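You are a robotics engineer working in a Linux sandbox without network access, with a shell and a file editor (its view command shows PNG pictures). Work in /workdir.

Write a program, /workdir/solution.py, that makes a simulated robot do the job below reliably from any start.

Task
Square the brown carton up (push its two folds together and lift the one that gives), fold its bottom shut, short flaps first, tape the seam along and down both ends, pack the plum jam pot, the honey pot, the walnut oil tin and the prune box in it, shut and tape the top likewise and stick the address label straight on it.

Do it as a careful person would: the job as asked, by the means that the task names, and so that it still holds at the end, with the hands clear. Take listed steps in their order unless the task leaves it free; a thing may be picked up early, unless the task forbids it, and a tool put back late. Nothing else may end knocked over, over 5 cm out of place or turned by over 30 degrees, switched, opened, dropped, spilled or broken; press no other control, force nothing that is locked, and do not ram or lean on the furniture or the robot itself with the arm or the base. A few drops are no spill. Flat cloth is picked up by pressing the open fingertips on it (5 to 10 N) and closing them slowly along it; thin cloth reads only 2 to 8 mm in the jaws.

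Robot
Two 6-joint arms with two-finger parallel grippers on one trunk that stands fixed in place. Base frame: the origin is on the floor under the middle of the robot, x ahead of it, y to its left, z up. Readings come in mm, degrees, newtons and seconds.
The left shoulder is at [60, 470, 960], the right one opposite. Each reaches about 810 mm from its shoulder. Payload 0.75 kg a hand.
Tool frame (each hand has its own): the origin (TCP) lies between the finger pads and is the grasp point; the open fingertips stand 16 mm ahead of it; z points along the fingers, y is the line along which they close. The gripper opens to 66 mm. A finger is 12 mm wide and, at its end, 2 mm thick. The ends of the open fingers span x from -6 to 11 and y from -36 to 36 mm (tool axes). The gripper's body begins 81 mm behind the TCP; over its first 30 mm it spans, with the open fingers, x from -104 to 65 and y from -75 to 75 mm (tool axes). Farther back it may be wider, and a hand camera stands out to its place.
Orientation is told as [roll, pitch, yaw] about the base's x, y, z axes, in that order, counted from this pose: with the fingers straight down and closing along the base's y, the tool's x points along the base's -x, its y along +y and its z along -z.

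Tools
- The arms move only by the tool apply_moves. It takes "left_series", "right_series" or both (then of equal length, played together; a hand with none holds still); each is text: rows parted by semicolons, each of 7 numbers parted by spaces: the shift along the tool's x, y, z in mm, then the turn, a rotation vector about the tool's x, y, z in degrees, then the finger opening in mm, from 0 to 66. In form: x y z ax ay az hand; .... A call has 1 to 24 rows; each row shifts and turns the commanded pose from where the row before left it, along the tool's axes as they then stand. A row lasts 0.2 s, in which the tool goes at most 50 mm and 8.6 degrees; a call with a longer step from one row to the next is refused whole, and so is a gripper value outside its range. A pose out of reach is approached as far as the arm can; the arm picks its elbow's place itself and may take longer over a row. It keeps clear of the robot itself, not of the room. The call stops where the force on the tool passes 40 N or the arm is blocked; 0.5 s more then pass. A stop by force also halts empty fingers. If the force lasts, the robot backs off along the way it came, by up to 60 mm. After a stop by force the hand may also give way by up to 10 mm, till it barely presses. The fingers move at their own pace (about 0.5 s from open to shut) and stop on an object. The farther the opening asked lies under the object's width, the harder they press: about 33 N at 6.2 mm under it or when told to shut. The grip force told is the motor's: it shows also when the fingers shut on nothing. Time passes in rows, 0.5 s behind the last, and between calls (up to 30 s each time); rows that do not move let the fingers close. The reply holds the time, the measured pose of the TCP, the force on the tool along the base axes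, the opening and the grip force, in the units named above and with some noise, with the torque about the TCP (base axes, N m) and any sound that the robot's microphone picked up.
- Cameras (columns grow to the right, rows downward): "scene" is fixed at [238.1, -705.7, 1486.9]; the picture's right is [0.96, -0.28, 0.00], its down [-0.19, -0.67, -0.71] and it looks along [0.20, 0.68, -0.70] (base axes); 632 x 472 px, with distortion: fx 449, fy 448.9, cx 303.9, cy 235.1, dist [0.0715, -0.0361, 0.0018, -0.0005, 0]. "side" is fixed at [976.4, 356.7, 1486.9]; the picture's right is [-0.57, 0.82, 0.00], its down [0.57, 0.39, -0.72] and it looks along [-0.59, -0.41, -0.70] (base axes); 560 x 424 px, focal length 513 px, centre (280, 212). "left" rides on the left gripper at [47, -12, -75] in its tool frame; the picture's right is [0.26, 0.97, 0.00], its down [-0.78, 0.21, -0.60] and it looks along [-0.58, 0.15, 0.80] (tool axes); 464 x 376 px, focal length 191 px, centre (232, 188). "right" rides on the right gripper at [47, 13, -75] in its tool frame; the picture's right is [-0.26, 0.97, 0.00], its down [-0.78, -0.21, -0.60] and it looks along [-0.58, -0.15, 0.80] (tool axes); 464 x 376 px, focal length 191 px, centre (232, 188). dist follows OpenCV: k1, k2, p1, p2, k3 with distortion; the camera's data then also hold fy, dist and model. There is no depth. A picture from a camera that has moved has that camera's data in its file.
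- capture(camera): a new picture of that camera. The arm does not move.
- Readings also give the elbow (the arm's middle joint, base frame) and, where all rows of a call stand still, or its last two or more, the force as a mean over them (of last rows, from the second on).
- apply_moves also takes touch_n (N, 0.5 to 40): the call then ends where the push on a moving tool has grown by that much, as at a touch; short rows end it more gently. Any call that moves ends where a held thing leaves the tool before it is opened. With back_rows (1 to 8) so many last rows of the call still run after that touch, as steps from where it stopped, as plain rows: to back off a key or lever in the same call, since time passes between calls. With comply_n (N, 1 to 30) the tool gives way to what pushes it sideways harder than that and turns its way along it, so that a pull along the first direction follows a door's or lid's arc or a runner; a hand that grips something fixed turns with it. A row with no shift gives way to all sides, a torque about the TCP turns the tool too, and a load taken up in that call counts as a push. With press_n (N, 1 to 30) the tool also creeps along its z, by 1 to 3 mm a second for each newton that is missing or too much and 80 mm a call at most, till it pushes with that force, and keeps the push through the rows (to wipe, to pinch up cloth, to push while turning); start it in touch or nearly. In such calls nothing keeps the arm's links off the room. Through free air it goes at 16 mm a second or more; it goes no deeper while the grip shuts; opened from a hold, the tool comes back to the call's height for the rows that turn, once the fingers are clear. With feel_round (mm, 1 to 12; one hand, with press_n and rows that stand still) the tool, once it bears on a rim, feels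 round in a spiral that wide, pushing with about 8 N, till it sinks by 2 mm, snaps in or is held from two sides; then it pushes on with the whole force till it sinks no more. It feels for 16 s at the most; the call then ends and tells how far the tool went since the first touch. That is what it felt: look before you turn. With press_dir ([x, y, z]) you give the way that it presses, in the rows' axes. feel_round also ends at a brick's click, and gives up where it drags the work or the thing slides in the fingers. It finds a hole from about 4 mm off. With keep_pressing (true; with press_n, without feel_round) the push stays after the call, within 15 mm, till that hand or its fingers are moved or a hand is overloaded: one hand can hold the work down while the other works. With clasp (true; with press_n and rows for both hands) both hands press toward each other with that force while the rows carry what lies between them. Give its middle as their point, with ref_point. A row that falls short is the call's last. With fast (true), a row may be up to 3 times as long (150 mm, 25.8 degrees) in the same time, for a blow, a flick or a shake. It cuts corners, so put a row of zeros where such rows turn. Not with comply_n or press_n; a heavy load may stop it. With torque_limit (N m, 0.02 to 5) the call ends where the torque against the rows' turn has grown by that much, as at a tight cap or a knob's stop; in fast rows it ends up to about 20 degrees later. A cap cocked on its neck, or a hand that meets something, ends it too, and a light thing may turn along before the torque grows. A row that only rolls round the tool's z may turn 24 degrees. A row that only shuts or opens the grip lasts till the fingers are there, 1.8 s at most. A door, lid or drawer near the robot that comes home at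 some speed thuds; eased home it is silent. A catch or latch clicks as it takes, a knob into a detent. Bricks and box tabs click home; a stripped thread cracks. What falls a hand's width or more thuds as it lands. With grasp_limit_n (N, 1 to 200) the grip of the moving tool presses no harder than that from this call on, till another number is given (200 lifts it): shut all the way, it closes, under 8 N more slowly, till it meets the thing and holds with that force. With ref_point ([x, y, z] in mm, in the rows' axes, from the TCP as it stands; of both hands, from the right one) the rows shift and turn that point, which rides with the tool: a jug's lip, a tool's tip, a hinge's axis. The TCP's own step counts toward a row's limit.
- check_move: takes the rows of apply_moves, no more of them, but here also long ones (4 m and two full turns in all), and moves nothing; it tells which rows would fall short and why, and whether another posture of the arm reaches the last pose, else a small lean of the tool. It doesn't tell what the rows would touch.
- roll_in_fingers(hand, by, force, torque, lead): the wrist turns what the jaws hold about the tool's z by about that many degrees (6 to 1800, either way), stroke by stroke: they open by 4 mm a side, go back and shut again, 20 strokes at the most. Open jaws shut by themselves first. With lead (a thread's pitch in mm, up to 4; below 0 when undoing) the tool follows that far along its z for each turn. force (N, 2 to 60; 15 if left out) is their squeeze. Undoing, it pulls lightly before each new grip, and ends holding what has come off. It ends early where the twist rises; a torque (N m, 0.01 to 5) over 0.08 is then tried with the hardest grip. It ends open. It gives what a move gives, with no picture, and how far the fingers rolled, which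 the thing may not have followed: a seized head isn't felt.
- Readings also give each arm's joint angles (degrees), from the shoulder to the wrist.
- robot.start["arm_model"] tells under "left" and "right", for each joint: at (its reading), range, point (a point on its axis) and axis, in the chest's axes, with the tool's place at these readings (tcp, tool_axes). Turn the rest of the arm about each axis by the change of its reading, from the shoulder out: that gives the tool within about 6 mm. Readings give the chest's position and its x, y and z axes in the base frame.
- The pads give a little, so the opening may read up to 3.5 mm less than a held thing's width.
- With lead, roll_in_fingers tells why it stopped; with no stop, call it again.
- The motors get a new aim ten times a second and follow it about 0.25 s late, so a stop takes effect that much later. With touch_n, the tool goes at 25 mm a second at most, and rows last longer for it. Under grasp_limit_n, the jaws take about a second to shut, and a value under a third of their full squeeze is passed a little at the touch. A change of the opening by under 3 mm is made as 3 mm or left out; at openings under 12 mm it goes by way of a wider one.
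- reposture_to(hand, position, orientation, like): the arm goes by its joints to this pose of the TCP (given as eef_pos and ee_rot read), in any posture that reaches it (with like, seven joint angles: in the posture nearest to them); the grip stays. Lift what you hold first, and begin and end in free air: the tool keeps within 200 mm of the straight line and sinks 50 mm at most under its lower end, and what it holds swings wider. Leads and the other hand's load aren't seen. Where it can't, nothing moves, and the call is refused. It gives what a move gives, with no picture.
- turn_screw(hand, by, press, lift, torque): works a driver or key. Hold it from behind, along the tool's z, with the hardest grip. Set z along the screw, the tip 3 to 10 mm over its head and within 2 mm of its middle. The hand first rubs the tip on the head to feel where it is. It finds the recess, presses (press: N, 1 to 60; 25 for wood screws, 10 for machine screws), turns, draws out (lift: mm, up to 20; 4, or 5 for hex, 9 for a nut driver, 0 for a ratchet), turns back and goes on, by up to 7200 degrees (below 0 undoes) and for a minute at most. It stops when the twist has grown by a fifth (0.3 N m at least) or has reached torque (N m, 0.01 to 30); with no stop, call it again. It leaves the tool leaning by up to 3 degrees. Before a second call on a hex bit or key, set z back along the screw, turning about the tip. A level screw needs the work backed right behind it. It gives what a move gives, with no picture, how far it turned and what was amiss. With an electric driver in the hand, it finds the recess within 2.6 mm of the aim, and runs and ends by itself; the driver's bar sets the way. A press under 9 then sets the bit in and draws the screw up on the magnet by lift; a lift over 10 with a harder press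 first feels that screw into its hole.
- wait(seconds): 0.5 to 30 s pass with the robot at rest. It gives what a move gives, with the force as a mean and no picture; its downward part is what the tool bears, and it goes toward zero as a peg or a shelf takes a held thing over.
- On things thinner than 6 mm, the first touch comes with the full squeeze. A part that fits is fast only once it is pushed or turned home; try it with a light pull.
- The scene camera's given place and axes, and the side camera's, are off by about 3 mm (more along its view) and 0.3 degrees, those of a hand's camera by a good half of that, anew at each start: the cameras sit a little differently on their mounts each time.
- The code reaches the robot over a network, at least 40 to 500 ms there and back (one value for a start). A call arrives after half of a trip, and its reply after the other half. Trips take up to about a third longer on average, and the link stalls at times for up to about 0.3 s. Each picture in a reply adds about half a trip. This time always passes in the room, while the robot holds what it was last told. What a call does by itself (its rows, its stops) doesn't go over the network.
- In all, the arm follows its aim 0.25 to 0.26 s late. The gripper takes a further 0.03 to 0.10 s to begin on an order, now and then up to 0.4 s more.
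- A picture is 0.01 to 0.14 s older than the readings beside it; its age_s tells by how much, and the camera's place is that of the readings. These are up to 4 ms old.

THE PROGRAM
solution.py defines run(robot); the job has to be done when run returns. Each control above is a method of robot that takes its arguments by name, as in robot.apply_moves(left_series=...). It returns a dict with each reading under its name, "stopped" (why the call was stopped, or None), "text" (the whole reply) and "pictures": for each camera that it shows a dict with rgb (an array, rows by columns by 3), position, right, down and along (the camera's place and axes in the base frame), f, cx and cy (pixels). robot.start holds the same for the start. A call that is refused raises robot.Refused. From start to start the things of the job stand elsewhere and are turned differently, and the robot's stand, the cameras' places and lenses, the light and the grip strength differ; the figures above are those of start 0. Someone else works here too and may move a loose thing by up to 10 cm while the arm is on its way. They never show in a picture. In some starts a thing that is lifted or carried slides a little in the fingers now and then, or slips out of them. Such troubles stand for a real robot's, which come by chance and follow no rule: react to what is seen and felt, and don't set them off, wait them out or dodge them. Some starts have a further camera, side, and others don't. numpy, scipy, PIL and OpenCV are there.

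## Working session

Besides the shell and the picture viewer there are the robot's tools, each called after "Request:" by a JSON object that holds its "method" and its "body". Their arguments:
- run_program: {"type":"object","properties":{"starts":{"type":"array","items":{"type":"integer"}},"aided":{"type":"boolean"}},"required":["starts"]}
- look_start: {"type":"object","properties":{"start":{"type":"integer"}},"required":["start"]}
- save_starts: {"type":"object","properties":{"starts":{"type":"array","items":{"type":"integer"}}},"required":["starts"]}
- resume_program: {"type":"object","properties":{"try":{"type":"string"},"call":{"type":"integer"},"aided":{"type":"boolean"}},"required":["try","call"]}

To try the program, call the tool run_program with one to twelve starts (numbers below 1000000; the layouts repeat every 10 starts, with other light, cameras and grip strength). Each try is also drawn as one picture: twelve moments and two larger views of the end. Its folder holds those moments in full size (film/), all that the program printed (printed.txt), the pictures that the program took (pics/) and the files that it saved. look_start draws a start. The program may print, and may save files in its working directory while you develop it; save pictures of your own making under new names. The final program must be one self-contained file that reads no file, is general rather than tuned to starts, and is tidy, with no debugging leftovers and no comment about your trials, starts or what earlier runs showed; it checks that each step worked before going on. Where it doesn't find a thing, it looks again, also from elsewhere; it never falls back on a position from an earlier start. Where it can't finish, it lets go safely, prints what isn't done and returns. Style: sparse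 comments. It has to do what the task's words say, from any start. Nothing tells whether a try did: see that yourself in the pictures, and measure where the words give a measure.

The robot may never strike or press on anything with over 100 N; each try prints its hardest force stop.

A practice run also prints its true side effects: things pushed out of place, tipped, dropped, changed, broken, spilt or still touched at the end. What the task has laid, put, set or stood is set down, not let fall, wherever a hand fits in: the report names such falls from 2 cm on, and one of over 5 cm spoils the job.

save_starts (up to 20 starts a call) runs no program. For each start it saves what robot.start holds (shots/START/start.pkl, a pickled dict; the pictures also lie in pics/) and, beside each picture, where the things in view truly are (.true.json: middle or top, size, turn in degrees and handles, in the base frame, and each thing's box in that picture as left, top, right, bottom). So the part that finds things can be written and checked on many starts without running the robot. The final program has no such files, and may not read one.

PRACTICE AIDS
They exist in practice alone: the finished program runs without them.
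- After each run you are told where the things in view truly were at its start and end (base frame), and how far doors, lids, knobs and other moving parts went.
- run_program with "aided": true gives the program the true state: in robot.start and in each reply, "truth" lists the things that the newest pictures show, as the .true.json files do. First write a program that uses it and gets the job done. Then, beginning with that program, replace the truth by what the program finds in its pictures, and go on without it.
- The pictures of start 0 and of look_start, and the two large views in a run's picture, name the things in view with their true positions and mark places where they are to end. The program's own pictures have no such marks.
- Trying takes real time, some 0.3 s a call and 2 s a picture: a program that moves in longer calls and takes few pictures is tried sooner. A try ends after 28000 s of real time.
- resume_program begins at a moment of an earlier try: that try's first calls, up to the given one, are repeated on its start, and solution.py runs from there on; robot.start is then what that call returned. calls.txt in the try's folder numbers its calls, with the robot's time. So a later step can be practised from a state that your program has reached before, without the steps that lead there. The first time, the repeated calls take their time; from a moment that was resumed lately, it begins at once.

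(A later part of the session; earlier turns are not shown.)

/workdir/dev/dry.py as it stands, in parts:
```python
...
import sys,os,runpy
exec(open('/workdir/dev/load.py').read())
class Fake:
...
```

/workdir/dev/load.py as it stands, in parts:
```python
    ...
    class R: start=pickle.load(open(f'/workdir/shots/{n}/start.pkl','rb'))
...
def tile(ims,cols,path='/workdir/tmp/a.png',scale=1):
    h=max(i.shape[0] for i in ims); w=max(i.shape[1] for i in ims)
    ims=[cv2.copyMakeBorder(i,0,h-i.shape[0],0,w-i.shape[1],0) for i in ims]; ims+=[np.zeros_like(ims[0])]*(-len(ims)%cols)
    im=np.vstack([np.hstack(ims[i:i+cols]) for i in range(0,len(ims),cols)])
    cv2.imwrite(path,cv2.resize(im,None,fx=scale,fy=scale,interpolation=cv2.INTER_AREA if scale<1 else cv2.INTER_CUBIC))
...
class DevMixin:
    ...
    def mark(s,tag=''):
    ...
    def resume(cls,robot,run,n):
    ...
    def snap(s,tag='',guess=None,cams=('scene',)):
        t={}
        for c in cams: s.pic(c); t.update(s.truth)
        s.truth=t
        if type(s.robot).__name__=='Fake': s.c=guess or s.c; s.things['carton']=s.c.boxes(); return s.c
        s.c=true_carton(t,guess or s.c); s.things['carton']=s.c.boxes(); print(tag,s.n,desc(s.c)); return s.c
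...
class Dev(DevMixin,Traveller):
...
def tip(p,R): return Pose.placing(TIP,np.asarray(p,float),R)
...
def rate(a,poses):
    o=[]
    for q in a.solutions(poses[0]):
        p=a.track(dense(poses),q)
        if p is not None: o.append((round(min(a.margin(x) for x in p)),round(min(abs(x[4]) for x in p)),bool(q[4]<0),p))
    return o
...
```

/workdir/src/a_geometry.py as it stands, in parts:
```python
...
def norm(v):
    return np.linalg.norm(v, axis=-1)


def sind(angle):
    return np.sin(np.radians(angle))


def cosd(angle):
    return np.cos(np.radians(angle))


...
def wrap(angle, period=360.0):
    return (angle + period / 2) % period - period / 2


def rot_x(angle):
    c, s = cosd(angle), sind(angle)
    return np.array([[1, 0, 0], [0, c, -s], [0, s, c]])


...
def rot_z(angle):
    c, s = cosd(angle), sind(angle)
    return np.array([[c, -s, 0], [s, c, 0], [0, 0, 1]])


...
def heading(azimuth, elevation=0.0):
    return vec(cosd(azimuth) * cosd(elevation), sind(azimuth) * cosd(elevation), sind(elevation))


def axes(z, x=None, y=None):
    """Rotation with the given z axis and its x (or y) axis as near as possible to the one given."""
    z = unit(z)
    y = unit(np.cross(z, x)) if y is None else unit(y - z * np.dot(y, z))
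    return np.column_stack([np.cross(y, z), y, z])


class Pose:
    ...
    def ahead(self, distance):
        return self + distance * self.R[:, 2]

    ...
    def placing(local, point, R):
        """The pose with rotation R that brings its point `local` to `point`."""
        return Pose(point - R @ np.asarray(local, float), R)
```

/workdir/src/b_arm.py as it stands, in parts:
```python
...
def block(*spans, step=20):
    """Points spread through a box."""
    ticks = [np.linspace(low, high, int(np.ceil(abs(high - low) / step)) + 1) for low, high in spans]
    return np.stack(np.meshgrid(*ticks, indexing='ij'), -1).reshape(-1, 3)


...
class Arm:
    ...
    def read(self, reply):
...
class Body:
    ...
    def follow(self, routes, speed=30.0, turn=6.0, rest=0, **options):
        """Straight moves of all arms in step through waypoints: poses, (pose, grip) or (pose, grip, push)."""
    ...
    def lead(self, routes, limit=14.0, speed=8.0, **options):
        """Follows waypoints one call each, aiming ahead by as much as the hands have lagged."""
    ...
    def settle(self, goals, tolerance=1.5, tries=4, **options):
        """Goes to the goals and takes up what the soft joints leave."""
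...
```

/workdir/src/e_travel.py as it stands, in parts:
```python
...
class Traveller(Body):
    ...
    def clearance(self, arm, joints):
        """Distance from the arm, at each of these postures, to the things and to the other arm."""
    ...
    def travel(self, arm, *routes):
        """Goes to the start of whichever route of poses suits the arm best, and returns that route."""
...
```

Request:
{"method": "resume_program", "body": {"try": "048_start3", "call": 398, "aided": true}}

```text
start 3: the program ran to its end; ended at 560 s after 20 calls; force stops 0; side effects: pk carton right is still touched; pk carton left is still touched; picture: runs/054_start3/film.png
truly, at the start (base frame, mm): brown carton middle [473.0, 35.0, 742.0], turned -90.0 degrees; plum jam pot middle [407.0, 255.0, 771.0], turned -152.0 degrees; brown carton inside top [428.0, 35.0, 818.0], turned -90.0 degrees; honey pot middle [384.0, 364.0, 771.0], turned 133.0 degrees; walnut oil tin middle [505.0, 248.0, 770.0], turned 145.0 degrees; prune box middle [498.0, 345.0, 760.0], turned 54.0 degrees; address label middle [410.0, -340.0, 815.0], turned -90.0 degrees; brown carton back bottom flap middle [384.0, -115.0, 751.0], turned to 0.0 degrees (shut 90.0, open 0.0); brown carton left bottom flap middle [388.0, 70.0, 748.0], turned to 0.0 degrees (shut 90.0, open 0.0); brown carton right bottom flap middle [388.0, -150.0, 744.0], turned to -0.0 degrees (shut 90.0, open 0.0); brown carton front bottom flap middle [384.0, 35.0, 742.0], turned to 0.0 degrees (shut 90.0, open 0.0); brown carton left wall middle [473.0, 70.0, 748.0], turned to 2.0 degrees (shut 90.0, open 0.0); brown carton back wall middle [473.0, -115.0, 751.0], turned to 178.0 degrees (shut 90.0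, open 0.0); brown carton right wall middle [473.0, -150.0, 744.0], turned to 2.0 degrees (shut 90.0, open 0.0); brown carton left top flap middle [558.0, 70.0, 748.0], turned to 0.0 degrees (shut 90.0, open 0.0); red tape gun middle [677.0, 211.0, 769.0], turned -90.0 degrees
truly, at the end (base frame, mm): brown carton middle [326.0, 30.0, 891.0], turned -96.0 degrees; plum jam pot middle [407.0, 256.0, 771.0], turned -153.0 degrees; brown carton inside top [403.0, 22.0, 935.0], turned -96.0 degrees; honey pot middle [384.0, 364.0, 771.0], turned 133.0 degrees; walnut oil tin middle [502.0, 276.0, 770.0], turned 138.0 degrees; prune box middle [499.0, 349.0, 760.0], turned 58.0 degrees; address label middle [410.0, -340.0, 815.0], turned -90.0 degrees; brown carton left wall middle [415.0, 130.0, 890.0], turned to 87.4 degrees (shut 90.0, open 0.0); brown carton right wall middle [390.0, -92.0, 891.0], turned to 87.4 degrees (shut 90.0, open 0.0); brown carton left bottom flap middle [409.0, 92.0, 935.0], turned to 93.0 degrees (shut 90.0, open 0.0); brown carton right bottom flap middle [396.0, -54.0, 937.0], turned to 90.4 degrees (shut 90.0, open 0.0); brown carton right top flap middle [389.0, -93.0, 806.0], turned to -0.3 degrees (shut 90.0, open 0.0); brown carton left top flap middle [414.0, 130.0, 805.0], turned to 0.4 degrees (shut 90.0, open 0.0); brown carton front bottom flap middle [365.0, 26.0, 941.0], turned to 90.3 degrees (shut 90.0, open 0.0); brown carton back bottom flap middle [441.0, 12.0, 941.0], turned to 90.2 degrees (shut 90.0, open 0.0); brown carton back wall middle [478.0, 7.0, 890.0], turned to 92.6 degrees (shut 90.0, open 0.0)
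truly, parts that move: brown carton back bottom flap turns from 90 (shut) to 0 (open) degrees: 0 at the start, 0 to 90.3 on the way, 90.2 at the end; brown carton left bottom flap turns from 90 (shut) to 0 (open) degrees: 0 at the start, 0 to 93.1 on the way, 93 at the end; brown carton right bottom flap turns from 90 (shut) to 0 (open) degrees: -0 at the start, -0 to 90.7 on the way, 90.4 at the end; brown carton front bottom flap turns from 90 (shut) to 0 (open) degrees: 0 at the start, 0 to 90.4 on the way, 90.3 at the end; brown carton left wall turns from 90 (shut) to 0 (open) degrees: 2 at the start, 2 to 87.4 on the way, 87.4 at the end; brown carton back wall turns from 90 (shut) to 0 (open) degrees: 178 at the start, 92.6 to 178 on the way, 92.6 at the end; brown carton right wall turns from 90 (shut) to 0 (open) degrees: 2 at the start, 2 to 87.4 on the way, 87.4 at the end; brown carton left top flap turns from 90 (shut) to 0 (open) degrees: 0 at the start, 0 to 0.4 on the way, 0.4 at the end
clasped 413 p[404.3  19.2 868.6] az84.1 up[0.0, 0.0, -1.0] sh87 fb=90 bb=90 lb=93 rb=91
    left [112.9  27.9 -15. ] [115.2 -22.  -15. ] e [-3.  -7.1 -5.2]
    right [-111.9  -28.3  -14. ] [-114.3   22.   -13.9] e [ 4.4 -3.8 -2.2]
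MARK clasped 414
up 416 p[403.   19.1 890.6] az83.7 up[-0.01, -0.0, -1.0] sh87 fb=90 bb=90 lb=93 rb=90
    left [113.   27.6 -14.3] [115.2 -22.3 -14.4] e [-4.  -8.  -8.1]
    right [-111.9  -28.   -14.2] [-114.1   21.9  -14.1] e [ 3.4 -4.4 -3.5]
later 418 p[402.3  18.9 890.5] az83.7 up[-0.01, -0.0, -1.0] sh87 fb=90 bb=90 lb=93 rb=90
    left [113.3  27.9 -14.7] [115.6 -22.1 -14.7] e [-4.3 -7.9 -7.7]
    right [-111.8  -27.6  -14.3] [-114.    22.3  -14.3] e [ 3.2 -4.6 -3.4]
```

```bash
cd /workdir
cat > solution.py <<'E'
exec(open('/workdir/dev/load.py').read())
def run(robot):
    b=Dev.resume(robot,'054_start3',414); L=b.left; R=b.right; c=b.c; real=type(robot).__name__!='Fake'
    def W(p,az,r,t,ps=0,f=10,w=50):
        C=Pose(p,rot_z(az)@rot_x(180+r)); o={}
        for a,sg in ((L,1),(R,-1)):
            o[a]=Pose.placing(vec(-6 if t else 2.5,0,16),C@vec(sg*(111.75+2+w/2*sind(abs(ps))),0,-15-8.5*bool(t)),rot_z(ps)@C.R@axes(vec(-sg*cosd(t),0,sind(t)),x=Z))+a.lag,w,-sg*f*C.R[:,0]
        return o
    def rep(t,guess=None):
        cc=b.snap(t,guess)
        for a in (L,R): print('   ',a.name,cc.pose.inv@(a.pose@vec(2.5,a.width/2,16)),cc.pose.inv@(a.pose@vec(2.5,-a.width/2,16)))
    p,az=c.pose.p,82; z=12
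    b.follow(W(p+z*Z,az,0,0),speed=8)
    for t,ps in ((0,12),(0,24),(0,36),(0,0),(8,0),(16,0),(24,0),(32,0)):
        b.follow(W(p+z*Z,az,0,t,ps),turn=4); z+=5; b.follow(W(p+z*Z,az,0,t,ps),rest=2); rep((t,ps,z))
E
python dev/dry.py
```

```text
dry ok
```

Request:
{"method": "resume_program", "body": {"try": "054_start3", "call": 414, "aided": true}}

```text
start 3: the program ran to its end; ended at 576 s after 25 calls; force stops 0; side effects: none; picture: runs/055_start3/film.png
truly, at the start (base frame, mm): brown carton middle [473.0, 35.0, 742.0], turned -90.0 degrees; plum jam pot middle [407.0, 255.0, 771.0], turned -152.0 degrees; brown carton inside top [428.0, 35.0, 818.0], turned -90.0 degrees; honey pot middle [384.0, 364.0, 771.0], turned 133.0 degrees; walnut oil tin middle [505.0, 248.0, 770.0], turned 145.0 degrees; prune box middle [498.0, 345.0, 760.0], turned 54.0 degrees; address label middle [410.0, -340.0, 815.0], turned -90.0 degrees; brown carton back bottom flap middle [384.0, -115.0, 751.0], turned to 0.0 degrees (shut 90.0, open 0.0); brown carton left bottom flap middle [388.0, 70.0, 748.0], turned to 0.0 degrees (shut 90.0, open 0.0); brown carton right bottom flap middle [388.0, -150.0, 744.0], turned to -0.0 degrees (shut 90.0, open 0.0); brown carton front bottom flap middle [384.0, 35.0, 742.0], turned to 0.0 degrees (shut 90.0, open 0.0); brown carton left wall middle [473.0, 70.0, 748.0], turned to 2.0 degrees (shut 90.0, open 0.0); brown carton back wall middle [473.0, -115.0, 751.0], turned to 178.0 degrees (shut 90.0, open 0.0); brown carton right wall middle [473.0, -150.0, 744.0], turned to 2.0 degrees (shut 90.0, open 0.0); brown carton left top flap middle [558.0, 70.0, 748.0], turned to 0.0 degrees (shut 90.0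, open 0.0); red tape gun middle [677.0, 211.0, 769.0], turned -90.0 degrees
truly, at the end (base frame, mm): brown carton middle [316.0, 4.0, 866.0], turned -93.0 degrees; plum jam pot middle [407.0, 256.0, 771.0], turned -153.0 degrees; brown carton inside top [393.0, 0.0, 911.0], turned -93.0 degrees; honey pot middle [384.0, 364.0, 771.0], turned 133.0 degrees; walnut oil tin middle [502.0, 276.0, 770.0], turned 138.0 degrees; prune box middle [499.0, 349.0, 760.0], turned 58.0 degrees; address label middle [410.0, -340.0, 815.0], turned -90.0 degrees; brown carton right bottom flap middle [390.0, -77.0, 913.0], turned to 90.1 degrees (shut 90.0, open 0.0); brown carton left bottom flap middle [395.0, 70.0, 912.0], turned to 92.4 degrees (shut 90.0, open 0.0); brown carton left wall middle [399.0, 108.0, 866.0], turned to 87.5 degrees (shut 90.0, open 0.0); brown carton right wall middle [387.0, -115.0, 866.0], turned to 87.5 degrees (shut 90.0, open 0.0); brown carton front bottom flap middle [355.0, 2.0, 917.0], turned to 90.3 degrees (shut 90.0, open 0.0); brown carton back bottom flap middle [431.0, -9.0, 917.0], turned to 90.2 degrees (shut 90.0, open 0.0); brown carton back wall middle [469.0, -11.0, 866.0], turned to 92.5 degrees (shut 90.0, open 0.0); brown carton left top flap middle [399.0, 108.0, 782.0], turned to 0.4 degrees (shut 90.0, open 0.0); brown carton right top flap middle [387.0, -115.0, 782.0], turned to -0.2 degrees (shut 90.0, open 0.0)
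truly, parts that move: brown carton back bottom flap turns from 90 (shut) to 0 (open) degrees: 0 at the start, 0 to 90.3 on the way, 90.2 at the end; brown carton left bottom flap turns from 90 (shut) to 0 (open) degrees: 0 at the start, 0 to 93.1 on the way, 92.4 at the end; brown carton right bottom flap turns from 90 (shut) to 0 (open) degrees: -0 at the start, -0 to 90.7 on the way, 90.1 at the end; brown carton front bottom flap turns from 90 (shut) to 0 (open) degrees: 0 at the start, 0 to 90.4 on the way, 90.3 at the end; brown carton left wall turns from 90 (shut) to 0 (open) degrees: 2 at the start, 2 to 87.5 on the way, 87.5 at the end; brown carton back wall turns from 90 (shut) to 0 (open) degrees: 178 at the start, 92.5 to 178 on the way, 92.5 at the end; brown carton right wall turns from 90 (shut) to 0 (open) degrees: 2 at the start, 2 to 87.5 on the way, 87.5 at the end; brown carton left top flap turns from 90 (shut) to 0 (open) degrees: 0 at the start, 0 to 0.4 on the way, 0.4 at the end
(0, 12, 17) 418 p[402.8   6.7 877.9] az90.5 up[-0.01, -0.01, -1.0] sh87 fb=90 bb=90 lb=93 rb=90
    left [115.7  27.5 -14.3] [115.1 -22.8 -14. ]
    right [-115.2  -28.2  -14.3] [-114.1   22.1  -14.3]
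(0, 24, 22) 421 p[405.4   6.6 883.5] az89.4 up[-0.01, -0.0, -1.0] sh88 fb=90 bb=90 lb=93 rb=90
    left [127.5  26.  -14.7] [115.4 -22.1 -14.7]
    right [-126.5  -26.5  -14.6] [-114.4   22.   -14.3]
(0, 36, 27) 424 p[406.7   7.5 888.8] az86.8 up[-0.0, 0.0, -1.0] sh88 fb=90 bb=90 lb=93 rb=90
    left [139.4  20.1 -13.9] [115.6 -22.8 -14.1]
    right [-138.6  -20.7  -14.5] [-115.1   22.6  -13.9]
(0, 0, 32) 427 p[406.1  13.  893. ] az84.2 up[-0.01, -0.03, -1.0] sh88 fb=90 bb=90 lb=93 rb=90
    left [113.   27.5 -13.2] [115.2 -22.7 -13.5]
    right [-111.7  -28.6  -13.8] [-114.2   21.4  -14.1]
(8, 0, 37) 430 p[404.8  13.8 901.3] az84.2 up[-0.01, -0.02, -1.0] sh88 fb=90 bb=90 lb=93 rb=90
    left [113.3  27.9 -13.8] [115.5 -22.3 -14.2]
    right [-112.6  -27.9  -14.4] [-114.8   22.1  -14.4]
(16, 0, 42) 433 p[404.5  14.6 906.5] az84.1 up[-0.01, -0.01, -1.0] sh88 fb=90 bb=90 lb=93 rb=90
    left [113.9  27.4 -14.4] [116.1 -22.9 -14.7]
    right [-113.2  -28.4  -13.5] [-115.4   21.6  -13.7]
(24, 0, 47) 436 p[392.8  -3.5 866.4] az86.9 up[0.0, 0.0, -1.0] sh88 fb=90 bb=90 lb=92 rb=90
    left [103.   21.2 -62. ] [110.7 -27.8 -62.2]
    right [-77.5 -40.7 -66.3] [-79.6   9.3 -66.2]
(32, 0, 52) 439 p[392.8  -3.5 866.4] az86.9 up[0.0, 0.0, -1.0] sh88 fb=90 bb=90 lb=92 rb=90
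    left [103.9  23.  -67.7] [111.3 -26.  -68.3]
    right [-79.7 -39.7 -72.8] [-82.   10.2 -72.7]
```

```bash
cd /workdir
cat > tmp/t.py <<'E'
exec(open('/workdir/dev/load.py').read())
b=Dev.resume(None,'048_start3',398); L,R=b.arms; c=b.c
def route(a,c0,mid,azm,goal,d,cam,t0=36,t1=-36,zc=20,ps=6):
    sg=1 if a is L else -1
    def tool(C,t,ps): return tip(C@vec(sg*(113.5+20*sind(abs(t))),0,zc),rot_z(ps)@C.R@axes(vec(-sg*cosd(t),0,sind(t)),y=cam*Z))
    key=[(c0.pose.p,c0.pose.yaw,0,t0,ps),(c0.pose.p+25*Z,c0.pose.yaw+10,0,t0,ps),(mid,azm,0,t0,0)]
    for s in np.linspace(0,1,13): key.append((mid,azm,180*s,t0*max(0,1-3*s)+t1*max(0,3*s-2),0))
    key+=[(goal[0]+40*Z,goal[1],180,t1,0),(goal[0],goal[1],180,t1,0)]
    return [tool(Pose(p,rot_z(az)@rot_x(180+d*r)),t,ps) for p,az,r,t,ps in key]
for a in (L,R):
  for d in (1,-1):
    for cam in (1,-1):
        r=route(a,c,vec(420,-20,930),90,(vec(410,-30,792),88),d,cam)
        print(a.name,d,cam,[x[:3]+(b.clearance(a,x[3]).min().round(),x[3][0].round().tolist()) for x in rate(a,r)] if b.things.pop('carton',1) else 0)
E
python tmp/t.py
```

```text
left 1 1 [(7, 49, False, np.float64(2.0), [23.0, 56.0, 55.0, 50.0, 89.0, -23.0])]
left 1 -1 [(7, 44, True, np.float64(2.0), [22.0, 54.0, 57.0, -130.0, -83.0, -24.0])]
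left -1 1 [(14, 44, True, np.float64(2.0), [23.0, 56.0, 55.0, -130.0, -83.0, 157.0])]
left -1 -1 [(15, 50, False, np.float64(2.0), [22.0, 54.0, 57.0, 50.0, 88.0, 156.0])]
right 1 1 [(10, 23, True, np.float64(4.0), [55.0, 17.0, 132.0, -5.0, -24.0, -85.0])]
right 1 -1 [(2, 21, False, np.float64(0.0), [54.0, 17.0, 132.0, 173.0, 22.0, -84.0])]
right -1 1 []
right -1 -1 [(18, 23, True, np.float64(4.0), [54.0, 17.0, 132.0, -7.0, -24.0, 96.0])]
```

```bash
cd /workdir; cat > solution.py <<'E'
exec(open('/workdir/dev/load.py').read())
def run(robot):
    b=Dev.resume(robot,'048_start3',398); L=b.left; R=b.right; c=b.c; real=type(robot).__name__!='Fake'
    def W(p,az,r,t,ps=0,out=0,f=10):
        C=Pose(p,rot_z(az)@rot_x(180-r)); o={}
        for a,sg in ((L,1),(R,-1)):
            o[a]=tip(C@vec(sg*(113.5+22*sind(abs(t))+out),0,18),rot_z(ps)@C.R@axes(vec(-sg*cosd(t),0,sind(t)),y=-Z)),40,-sg*f*C.R[:,0]
        return o
    def J(ws,lag=None): return {a:[(w[a][0]+(lag[a] if lag else 0),*w[a][1:]) for w in ws] for a in (L,R)}
    def rep(t,guess=None):
        cc=b.snap(t,guess)
        for a in (L,R): print('   ',a.name,cc.pose.inv@(a.pose@vec(2.5,20,16)),cc.pose.inv@(a.pose@vec(2.5,-20,16)),'e',a.pose.p-a.aim.p)
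    p,az=c.pose.p,c.pose.yaw; mid=vec(420,-20,928); goal=vec(410,-30,792.3); L.push_at=TIP
    turn=lambda s:W(mid,90,180*s,36*max(0,1-3*s)-36*max(0,3*s-2))
    rest=[W(p+25*Z,az+10,0,36,6)]+[turn(s) for s in np.linspace(0,1,13)]+[W(goal,88,180,-36)]
    for a in (R,L): a.grip=40; b.travel(a,[W(p,az,0,36,6,o)[a][0] for o in (25,0)]+[w[a][0] for w in rest])
    b.settle({a:w[0] for a,w in W(p,az,0,36,6,8).items()}); rep('near')
    b.lead(J([W(p,az,0,36,6,0,2),W(p,az,0,36,6,0,10)])); rep('clasped'); lag={a:a.lag for a in (L,R)}; b.mark('clasped')
    b.follow(J(rest[:2],lag),speed=12,rest=1); rep('up')
    if b.c.pose.p[2]<900 and real: return
    for k in range(3): b.follow(J(rest[2+4*k:6+4*k],lag),speed=12,rest=1); rep('turn',b.c.but(b.c.pose@Pose(R=rot_x(-60))))
    b.follow(J([W(goal+30*Z,88,180,-36)],lag),speed=12); b.lead(J([W(goal+z*Z,88,180,-36) for z in (15,6,0)])); rep('down'); b.mark('down')
    b.follow(J([W(goal,88,180,-36,0,0,0),W(goal+10*Z,88,180,-36,0,30,0)]),speed=10,rest=1); rep('free'); b.mark('upright')
E
python dev/dry.py
```

```text
dry ok
```

Request:
{"method": "resume_program", "body": {"try": "048_start3", "call": 398, "aided": true}}

```text
start 3: the program ran to its end; ended at 576 s after 32 calls; force stops 0; side effects: pk label feed is still touched; picture: runs/056_start3/film.png
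truly, at the start (base frame, mm): brown carton middle [473.0, 35.0, 742.0], turned -90.0 degrees; plum jam pot middle [407.0, 255.0, 771.0], turned -152.0 degrees; brown carton inside top [428.0, 35.0, 818.0], turned -90.0 degrees; honey pot middle [384.0, 364.0, 771.0], turned 133.0 degrees; walnut oil tin middle [505.0, 248.0, 770.0], turned 145.0 degrees; prune box middle [498.0, 345.0, 760.0], turned 54.0 degrees; address label middle [410.0, -340.0, 815.0], turned -90.0 degrees; brown carton back bottom flap middle [384.0, -115.0, 751.0], turned to 0.0 degrees (shut 90.0, open 0.0); brown carton left bottom flap middle [388.0, 70.0, 748.0], turned to 0.0 degrees (shut 90.0, open 0.0); brown carton right bottom flap middle [388.0, -150.0, 744.0], turned to -0.0 degrees (shut 90.0, open 0.0); brown carton front bottom flap middle [384.0, 35.0, 742.0], turned to 0.0 degrees (shut 90.0, open 0.0); brown carton left wall middle [473.0, 70.0, 748.0], turned to 2.0 degrees (shut 90.0, open 0.0); brown carton back wall middle [473.0, -115.0, 751.0], turned to 178.0 degrees (shut 90.0, open 0.0); brown carton right wall middle [473.0, -150.0, 744.0], turned to 2.0 degrees (shut 90.0, open 0.0); brown carton left top flap middle [558.0, 70.0, 748.0], turned to 0.0 degrees (shut 90.0, open 0.0); red tape gun middle [677.0, 211.0, 769.0], turned -90.0 degrees
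truly, at the end (base frame, mm): brown carton middle [491.0, -28.0, 792.0], turned -93.0 degrees; plum jam pot middle [407.0, 256.0, 771.0], turned -153.0 degrees; honey pot middle [384.0, 364.0, 771.0], turned 133.0 degrees; walnut oil tin middle [502.0, 276.0, 770.0], turned 138.0 degrees; prune box middle [499.0, 349.0, 760.0], turned 58.0 degrees; address label middle [408.0, -343.0, 815.0], turned -88.0 degrees; brown carton left wall middle [420.0, 85.0, 792.0], turned to 87.4 degrees (shut 90.0, open 0.0); brown carton right wall middle [407.0, -138.0, 792.0], turned to 87.4 degrees (shut 90.0, open 0.0); brown carton right top flap middle [407.0, -138.0, 877.0], turned to -0.3 degrees (shut 90.0, open 0.0); brown carton left top flap middle [420.0, 85.0, 877.0], turned to 0.4 degrees (shut 90.0, open 0.0); brown carton left bottom flap middle [420.0, 47.0, 746.0], turned to 90.1 degrees (shut 90.0, open 0.0); brown carton right bottom flap middle [408.0, -100.0, 746.0], turned to 90.0 degrees (shut 90.0, open 0.0); label feeder middle [434.0, -342.0, 777.0], turned -88.0 degrees; brown carton back wall middle [337.0, -25.0, 792.0], turned to 92.6 degrees (shut 90.0, open 0.0); brown carton front bottom flap middle [453.0, -25.0, 742.0], turned to 90.3 degrees (shut 90.0, open 0.0); brown carton back top flap middle [338.0, -25.0, 881.0], turned to 0.9 degrees (shut 90.0, open 0.0)
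truly, parts that move: brown carton back bottom flap turns from 90 (shut) to 0 (open) degrees: 0 at the start, 0 to 90.3 on the way, 90.2 at the end; brown carton left bottom flap turns from 90 (shut) to 0 (open) degrees: 0 at the start, 0 to 93.1 on the way, 90.1 at the end; brown carton right bottom flap turns from 90 (shut) to 0 (open) degrees: -0 at the start, -0 to 90.7 on the way, 90 at the end; brown carton front bottom flap turns from 90 (shut) to 0 (open) degrees: 0 at the start, 0 to 90.4 on the way, 90.3 at the end; brown carton left wall turns from 90 (shut) to 0 (open) degrees: 2 at the start, 2 to 87.4 on the way, 87.4 at the end; brown carton back wall turns from 90 (shut) to 0 (open) degrees: 178 at the start, 92.6 to 178 on the way, 92.6 at the end; brown carton right wall turns from 90 (shut) to 0 (open) degrees: 2 at the start, 2 to 87.4 on the way, 87.4 at the end; brown carton left top flap turns from 90 (shut) to 0 (open) degrees: 0 at the start, 0 to 0.4 on the way, 0.4 at the end
near 409 p[403.9  20.9 866.4] az51.9 up[0.0, -0.0, -1.0] sh87 fb=90 bb=90 lb=93 rb=91
    left [121.5   0.9  -0.6] [144.5  -1.2  32.1] e [ -3.9 -10.1  -5.8]
    right [-120.8   -0.5   -4.1] [-143.9    2.    28.5] e [-0.2  2.6  3.5]
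clasped 412 p[406.   18.8 868.1] az52.4 up[0.01, 0.01, -1.0] sh87 fb=90 bb=90 lb=93 rb=91
    left [115.6  -0.7   2. ] [138.   -2.6  35. ] e [-3.7 -8.9 -3.9]
    right [-114.5   -0.5    3.9] [-138.7    1.1   35.7] e [ 2.6 -2.1 -2.5]
MARK clasped 413
up 415 p[419.5 -17.4 929. ] az88.8 up[-0.02, -0.01, -1.0] sh87 fb=90 bb=90 lb=93 rb=90
    left [114.6  -0.3   2.1] [138.   -0.1  34.6] e [-2.1 -6.4 -5.2]
    right [-114.2   -0.3    5. ] [-137.5    0.3   37.5] e [-1.9  1.7 -3.2]
turn 417 p[418.9 -20.7 929. ] az90.5 up[0.86, -0.01, -0.52] sh87 fb=90 bb=90 lb=92 rb=90
    left [113.8   1.4  -0.9] [113.6   1.7  39.1] e [-4.2 -9.4 -6.6]
    right [-112.9   -6.1    0.1] [-112.8   -5.7   40.1] e [ 0.  -1.6 -4. ]
turn 419 p[416.9 -19.7 926.5] az88.7 up[0.87, -0.01, 0.49] sh87 fb=90 bb=90 lb=91 rb=90
    left [114.3   0.9  -1.3] [114.1   1.1  38.7] e [-4.  -8.1 -8.3]
    right [-113.4   -5.7   -0.4] [-112.9   -5.4   39.6] e [ 0.2 -1.  -4.7]
turn 421 p[420.5 -18.8 916.3] az87.1 up[-0.0, -0.01, 1.0] sh87 fb=90 bb=90 lb=91 rb=90
    left [136.9   6.4  12.5] [114.2   5.   45.4] e [-2.5 -8.6 -4.6]
    right [-137.    -3.5   13.4] [-113.2   -2.7   45.6] e [-1.1  0.9 -3.3]
down 426 p[415.6 -33.1 792.3] az86.7 up[0.0, 0.0, 1.0] sh87 fb=90 bb=90 lb=91 rb=90
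    left [136.8   5.1  11.5] [114.4   4.5  44.7] e [ 5.1 -8.4 10.5]
    right [-136.1   -3.7   11.9] [-113.4   -2.7   44.8] e [ 7.2 -3.8 11.2]
MARK down 427
free 429 p[413.8 -26.4 792.4] az86.6 up[-0.0, 0.0, 1.0] sh87 fb=90 bb=90 lb=90 rb=90
    left [156.4  11.4   7. ] [133.1  10.8  39.5] e [-3.9 -7.6 -4.8]
    right [-163.3    4.5   14.6] [-140.1    5.3   47.2] e [-4.5  8.6  2.9]
MARK upright 430
```

```bash
cd /workdir
cat > tmp/pack.py <<'E'
import sys
exec(open('/workdir/dev/load.py').read())
from scipy.optimize import minimize
b=Dev.resume(None,'056_start3',430); L=b.left
BODY=np.vstack([block((-25,25),(-75,75),(-105,-81),step=13),block((-40,22),(-22,22),(-200,-100),step=25),block((-104,-55),(-30,30),(-140,-95),step=13),block((38,65),(-24,24),(-100,-72),step=14)])
ITEMS=[('pot',26,26,62),('pot',26,26,62),('tin',35,20,60),('box',42.5,22.5,40)]
def sdbox(P,half):
    d=np.abs(P)-half; return norm(np.maximum(d,0))+np.minimum(d.max(-1),0)
def outline(it):
    n,a,w,h=it
    if n=='pot': return 26*np.array([heading(k) for k in range(0,360,15)])
    P=block((-a,a),(-w,w),(0,0),step=8); return P[(np.abs(P[:,0])>a-.1)|(np.abs(P[:,1])>w-.1)]
OUT=[outline(i) for i in ITEMS]
def sd(it,F,P):
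    n,a,w,h=it; Q=F.inv@P-h/2*Z
    if n=='pot': return sdbox(np.c_[norm(Q[:,:2]),Q[:,2]],vec(26,h/2))
    return sdbox(Q,vec(a,w,h/2))
def terms(x,C,aL,aS,order):
    x=x.reshape(4,4); F=[Pose((u,v,0),rot_z(ps)) for u,v,ps,lam in x]; o=[]
    for k,i in enumerate(order):
        it=ITEMS[i]; lam=x[i,3]; T=F[i]@Pose((0,0,it[3]-6),axes(vec(-sind(lam),0,-cosd(lam)),x=X))
        fing=FINGER+Y*(it[2]+4); H=T@np.vstack([BODY,fing,fing*vec(1,-1,1)])
        h=H[:,2]-94; cl=[]
        for ax,half,a in ((1,75,aL),(0,110,aS)):
            r=np.abs(H[:,ax])-half; edge=vec(76*sind(a),76*cosd(a))
            inner=np.where(h<0,-r,np.maximum(-r,h*sind(a)-r*cosd(a))); cl.append(np.maximum(inner,h-edge[1]).min())
        P=F[i]@OUT[i]; cl+=[75-np.abs(P[:,1]).max(),110-np.abs(P[:,0]).max()]
        for j in order[:k]: cl+=[sd(ITEMS[j],F[j],P+20*Z).min(),sd(ITEMS[j],F[j],H).min()+3]
        w=(C@T).ahead(-200).p+vec(0,0,747)-L.shoulder; cl.append((575-norm(w))/2+15); cl.append(40-abs(lam)+10)
        o+=cl
    return np.array(o)
aL,aS,cx,cy,az=map(float,sys.argv[1:6]); C=Pose((cx,cy,0),rot_z(az)); rng=np.random.default_rng(0); res=[]; t0=time.time()
while time.time()-t0<110:
    order=list(rng.permutation(4)); x=np.c_[rng.uniform(-60,60,4),rng.uniform(-40,40,4),rng.choice([0,90,180,270],4)+rng.normal(size=4)*10,rng.uniform(0,25,4)].ravel()
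    r=minimize(lambda z:-z[-1],np.r_[x,-30],jac=lambda z:-np.eye(17)[-1],constraints=dict(type='ineq',fun=lambda z:terms(z[:-1],C,aL,aS,order)-z[-1]),method='SLSQP',options=dict(maxiter=35,eps=0.3))
    res.append((terms(r.x[:-1],C,aL,aS,order).min(),order,r.x[:-1].reshape(4,4)))
res.sort(key=lambda r:-r[0]); print(sys.argv[1:],len(res))
for s,o,x in res[:3]: print('  %.1f'%s,[(ITEMS[i][0],*np.r_[x[i,:2],wrap(x[i,2]),x[i,3]].round().astype(int).tolist()) for i in o])
E
export OMP_NUM_THREADS=1; (python tmp/pack.py 0 0 410 35 55; python tmp/pack.py 35 35 410 35 55) & (python tmp/pack.py 35 0 410 35 55;  python tmp/pack.py 0 35 410 35 55); wait
```

```text
['35', '0', '410', '35', '55'] 262
  3.5 [('box', 44, -3, 13, -5), ('pot', 20, 45, -85, 18), ('tin', -44, 16, -8, 19), ('pot', -26, -36, -81, -5)]
  2.3 [('tin', -1, 10, -3, 4), ('box', -7, 10, 177, -3), ('pot', 65, -17, -3, -21), ('pot', -25, -42, -90, -7)]
  -0.2 [('pot', 2, -45, -90, -8), ('pot', 2, -45, 96, 14), ('tin', -45, -9, 57, 19), ('box', 32, 27, -92, 15)]
['0', '0', '410', '35', '55'] 241
  -0.2 [('tin', -3, 16, -93, 15), ('box', -67, 0, 180, -29), ('pot', 43, 0, 0, -5), ('pot', 21, -49, 76, 24)]
  -4.4 [('tin', 37, -3, 171, 12), ('pot', -38, 1, 54, 9), ('pot', -39, 5, -82, 11), ('box', 38, -1, -5, 0)]
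  -4.8 [('tin', -22, -9, 158, 15), ('pot', 42, 1, 2, 1), ('pot', 46, 1, -176, 10), ('box', -17, -13, 146, 16)]
['0', '35', '410', '35', '55'] 215
  -0.2 [('tin', -2, 16, -94, 16), ('box', -67, 0, -180, -18), ('pot', 43, 0, 0, 12), ('pot', 21, -49, 74, 26)]
  -5.0 [('tin', -21, -9, 160, 16), ('pot', 45, 2, 4, 6), ('pot', 45, 3, -177, -1), ('box', -14, -13, 147, 14)]
  -5.3 [('tin', 49, -45, 90, 22), ('box', -14, 18, -90, 22), ('pot', -59, 2, 1, 1), ('pot', 29, 10, -165, 23)]
['35', '35', '410', '35', '55'] 225
  3.3 [('box', 26, -10, 11, 10), ('pot', 23, 42, -80, 9), ('tin', -56, 23, -5, 12), ('pot', -45, -29, -69, -2)]
  1.7 [('tin', 2, 19, -96, 5), ('box', -65, 5, 179, -16), ('pot', 51, 15, 0, 7), ('pot', 39, -37, 75, 5)]
  1.6 [('pot', 69, 12, -1, -6), ('pot', 20, -17, 173, 22), ('tin', -46, 2, -6, 17), ('box', -52, 3, -7, 13)]
```

```bash
cd /workdir; python - <<'E'
s=open('tmp/pack.py').read()
s=s[:s.index("while time.time()")]+'''
seeds={'cols':[(-30,42,90,0),(30,45,90,0),(-30,-33,90,20),(30,-27,90,20)],
'cols2':[(-30,-42,90,20),(30,-45,90,20),(-30,33,90,0),(30,27,90,0)],
'cols3':[(-30,-42,90,20),(30,45,90,0),(-30,33,90,0),(30,-27,90,20)],
'cross':[(4,45,90,0),(4,-45,90,20),(65,0,180,25),(-60,0,0,25)],
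'three':[(0,20,90,0),(0,-42,90,20),(62,-10,90,10),(-62,-10,90,10)],
'ends':[(55,-40,90,20),(55,25,90,0),(-55,-20,90,10),(0,-10,90,10)]}
for name,x in seeds.items():
  best=[]
  for order in ([0,1,2,3],[3,2,1,0]):
    m=np.array(x,float).ravel(); sg=np.tile([5,5,8,5.],4)
    for it in range(38):
        P=m+sg*rng.normal(size=(44,16)); f=np.array([-np.log(np.exp(-terms(p,C,aL,aS,order)/1.0).sum()) for p in P]); E=P[np.argsort(-f)[:9]]
        sg=0.75*sg+0.25*np.sqrt(((E-m)**2).mean(0)); m=E.mean(0)
    best.append((terms(m,C,aL,aS,order).min(),order,m.reshape(4,4)))
  s,o,x=max(best,key=lambda r:r[0]); print(sys.argv[1:3],name,'%.1f'%s,[(ITEMS[i][0],*np.r_[x[i,:2],wrap(x[i,2]),x[i,3]].round().astype(int).tolist()) for i in o])
'''
open('tmp/pack.py','w').write(s)
E
export OMP_NUM_THREADS=1; (python tmp/pack.py 0 0 410 35 55; python tmp/pack.py 35 35 410 35 55) >tmp/o1 & (python tmp/pack.py 35 0 410 35 55;  python tmp/pack.py 45 0 410 35 55) > tmp/o2; wait; cat tmp/o1 tmp/o2
```

```text
['0', '0'] cols -11.0 [('box', 26, -37, 94, 29), ('tin', -31, -37, 79, 22), ('pot', 30, 27, 90, -5), ('pot', -22, 29, 90, -6)]
['0', '0'] cols2 -9.9 [('box', 35, 18, 90, 1), ('tin', -28, 14, 91, 3), ('pot', 26, -47, 84, 15), ('pot', -29, -51, 96, 21)]
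['0', '0'] cols3 -11.0 [('box', 23, -36, 90, 30), ('tin', -33, 24, 90, -3), ('pot', 36, 28, 90, -6), ('pot', -24, -50, 101, 31)]
['0', '0'] cross -9.7 [('pot', 2, 21, 90, -1), ('pot', 9, -44, 86, 18), ('tin', 73, -7, 174, 29), ('box', -65, -2, 1, 25)]
['0', '0'] three -9.6 [('pot', 2, 20, 90, 0), ('pot', 5, -53, 102, 24), ('tin', 42, -6, 91, 12), ('box', -43, -27, 85, 24)]
['0', '0'] ends -9.6 [('box', -3, -12, 89, 18), ('tin', -41, -14, 87, 12), ('pot', 42, 19, 90, 0), ('pot', 42, -47, 108, 29)]
['35', '35'] cols 4.3 [('box', 27, -28, 90, 16), ('tin', -36, -31, 91, 19), ('pot', 34, 45, 96, -15), ('pot', -41, 39, 94, -11)]
['35', '35'] cols2 3.4 [('pot', -41, -38, 71, 27), ('pot', 37, -45, 96, 25), ('tin', -46, 31, 91, -9), ('box', 36, 28, 90, -7)]
['35', '35'] cols3 4.7 [('box', 14, -27, 89, 19), ('tin', -37, 29, 87, -6), ('pot', 49, 44, 85, -14), ('pot', -48, -40, 82, 23)]
['35', '35'] cross 6.6 [('box', -61, 0, 0, 15), ('tin', 68, -1, 179, 20), ('pot', 8, -42, 78, 25), ('pot', 8, 42, 89, -12)]
['35', '35'] three 6.0 [('box', -52, -11, 48, 15), ('tin', 56, -25, 100, 19), ('pot', -5, -42, 103, 19), ('pot', 12, 38, 95, -10)]
['35', '35'] ends 5.2 [('box', -5, -9, 91, 9), ('tin', -57, -20, 85, 10), ('pot', 51, 22, 89, -3), ('pot', 53, -40, 109, 28)]
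['35', '0'] cols 3.9 [('box', 25, -27, 90, 16), ('tin', -29, -32, 88, 25), ('pot', 31, 45, 86, -16), ('pot', -30, 37, 94, -13)]
['35', '0'] cols2 3.5 [('box', 27, 27, 90, -6), ('tin', -26, 28, 91, -5), ('pot', 33, -45, 103, 28), ('pot', -31, -40, 86, 27)]
['35', '0'] cols3 4.1 [('box', 29, -28, 90, 20), ('tin', -30, 30, 92, -9), ('pot', 31, 45, 89, -15), ('pot', -30, -41, 77, 25)]
['35', '0'] cross 2.0 [('box', -49, -6, 6, 25), ('tin', 68, 2, -179, 31), ('pot', 15, -46, 86, 27), ('pot', 11, 44, 90, -13)]
['35', '0'] three 0.6 [('box', -47, -14, 49, 23), ('tin', 41, -25, 107, 25), ('pot', -11, -48, 109, 28), ('pot', 10, 36, 85, -7)]
['35', '0'] ends 1.0 [('box', 6, -26, 74, 18), ('tin', -37, -7, 72, 16), ('pot', 32, 41, 85, -11), ('pot', 54, -38, 125, 30)]
['45', '0'] cols 4.1 [('box', 26, -28, 90, 12), ('tin', -28, -31, 88, 23), ('pot', 31, 45, 86, -18), ('pot', -31, 40, 92, -14)]
['45', '0'] cols2 4.3 [('box', 26, 28, 90, -7), ('tin', -27, 30, 92, -3), ('pot', 34, -45, 106, 30), ('pot', -30, -39, 85, 28)]
['45', '0'] cols3 4.1 [('box', 28, -28, 90, 21), ('tin', -31, 32, 91, -11), ('pot', 31, 45, 90, -10), ('pot', -30, -39, 75, 22)]
['45', '0'] cross 2.5 [('pot', 16, 43, 100, -14), ('pot', 14, -45, 95, 21), ('tin', 70, -2, 179, 27), ('box', -50, 1, 0, 24)]
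['45', '0'] three -0.0 [('box', -46, -12, 48, 22), ('tin', 39, -23, 113, 20), ('pot', -11, -47, 97, 11), ('pot', 11, 37, 88, -3)]
['45', '0'] ends 1.5 [('box', 6, -26, 71, 18), ('tin', -42, -17, 66, 21), ('pot', 29, 42, 88, -7), ('pot', 55, -38, 126, 35)]
```

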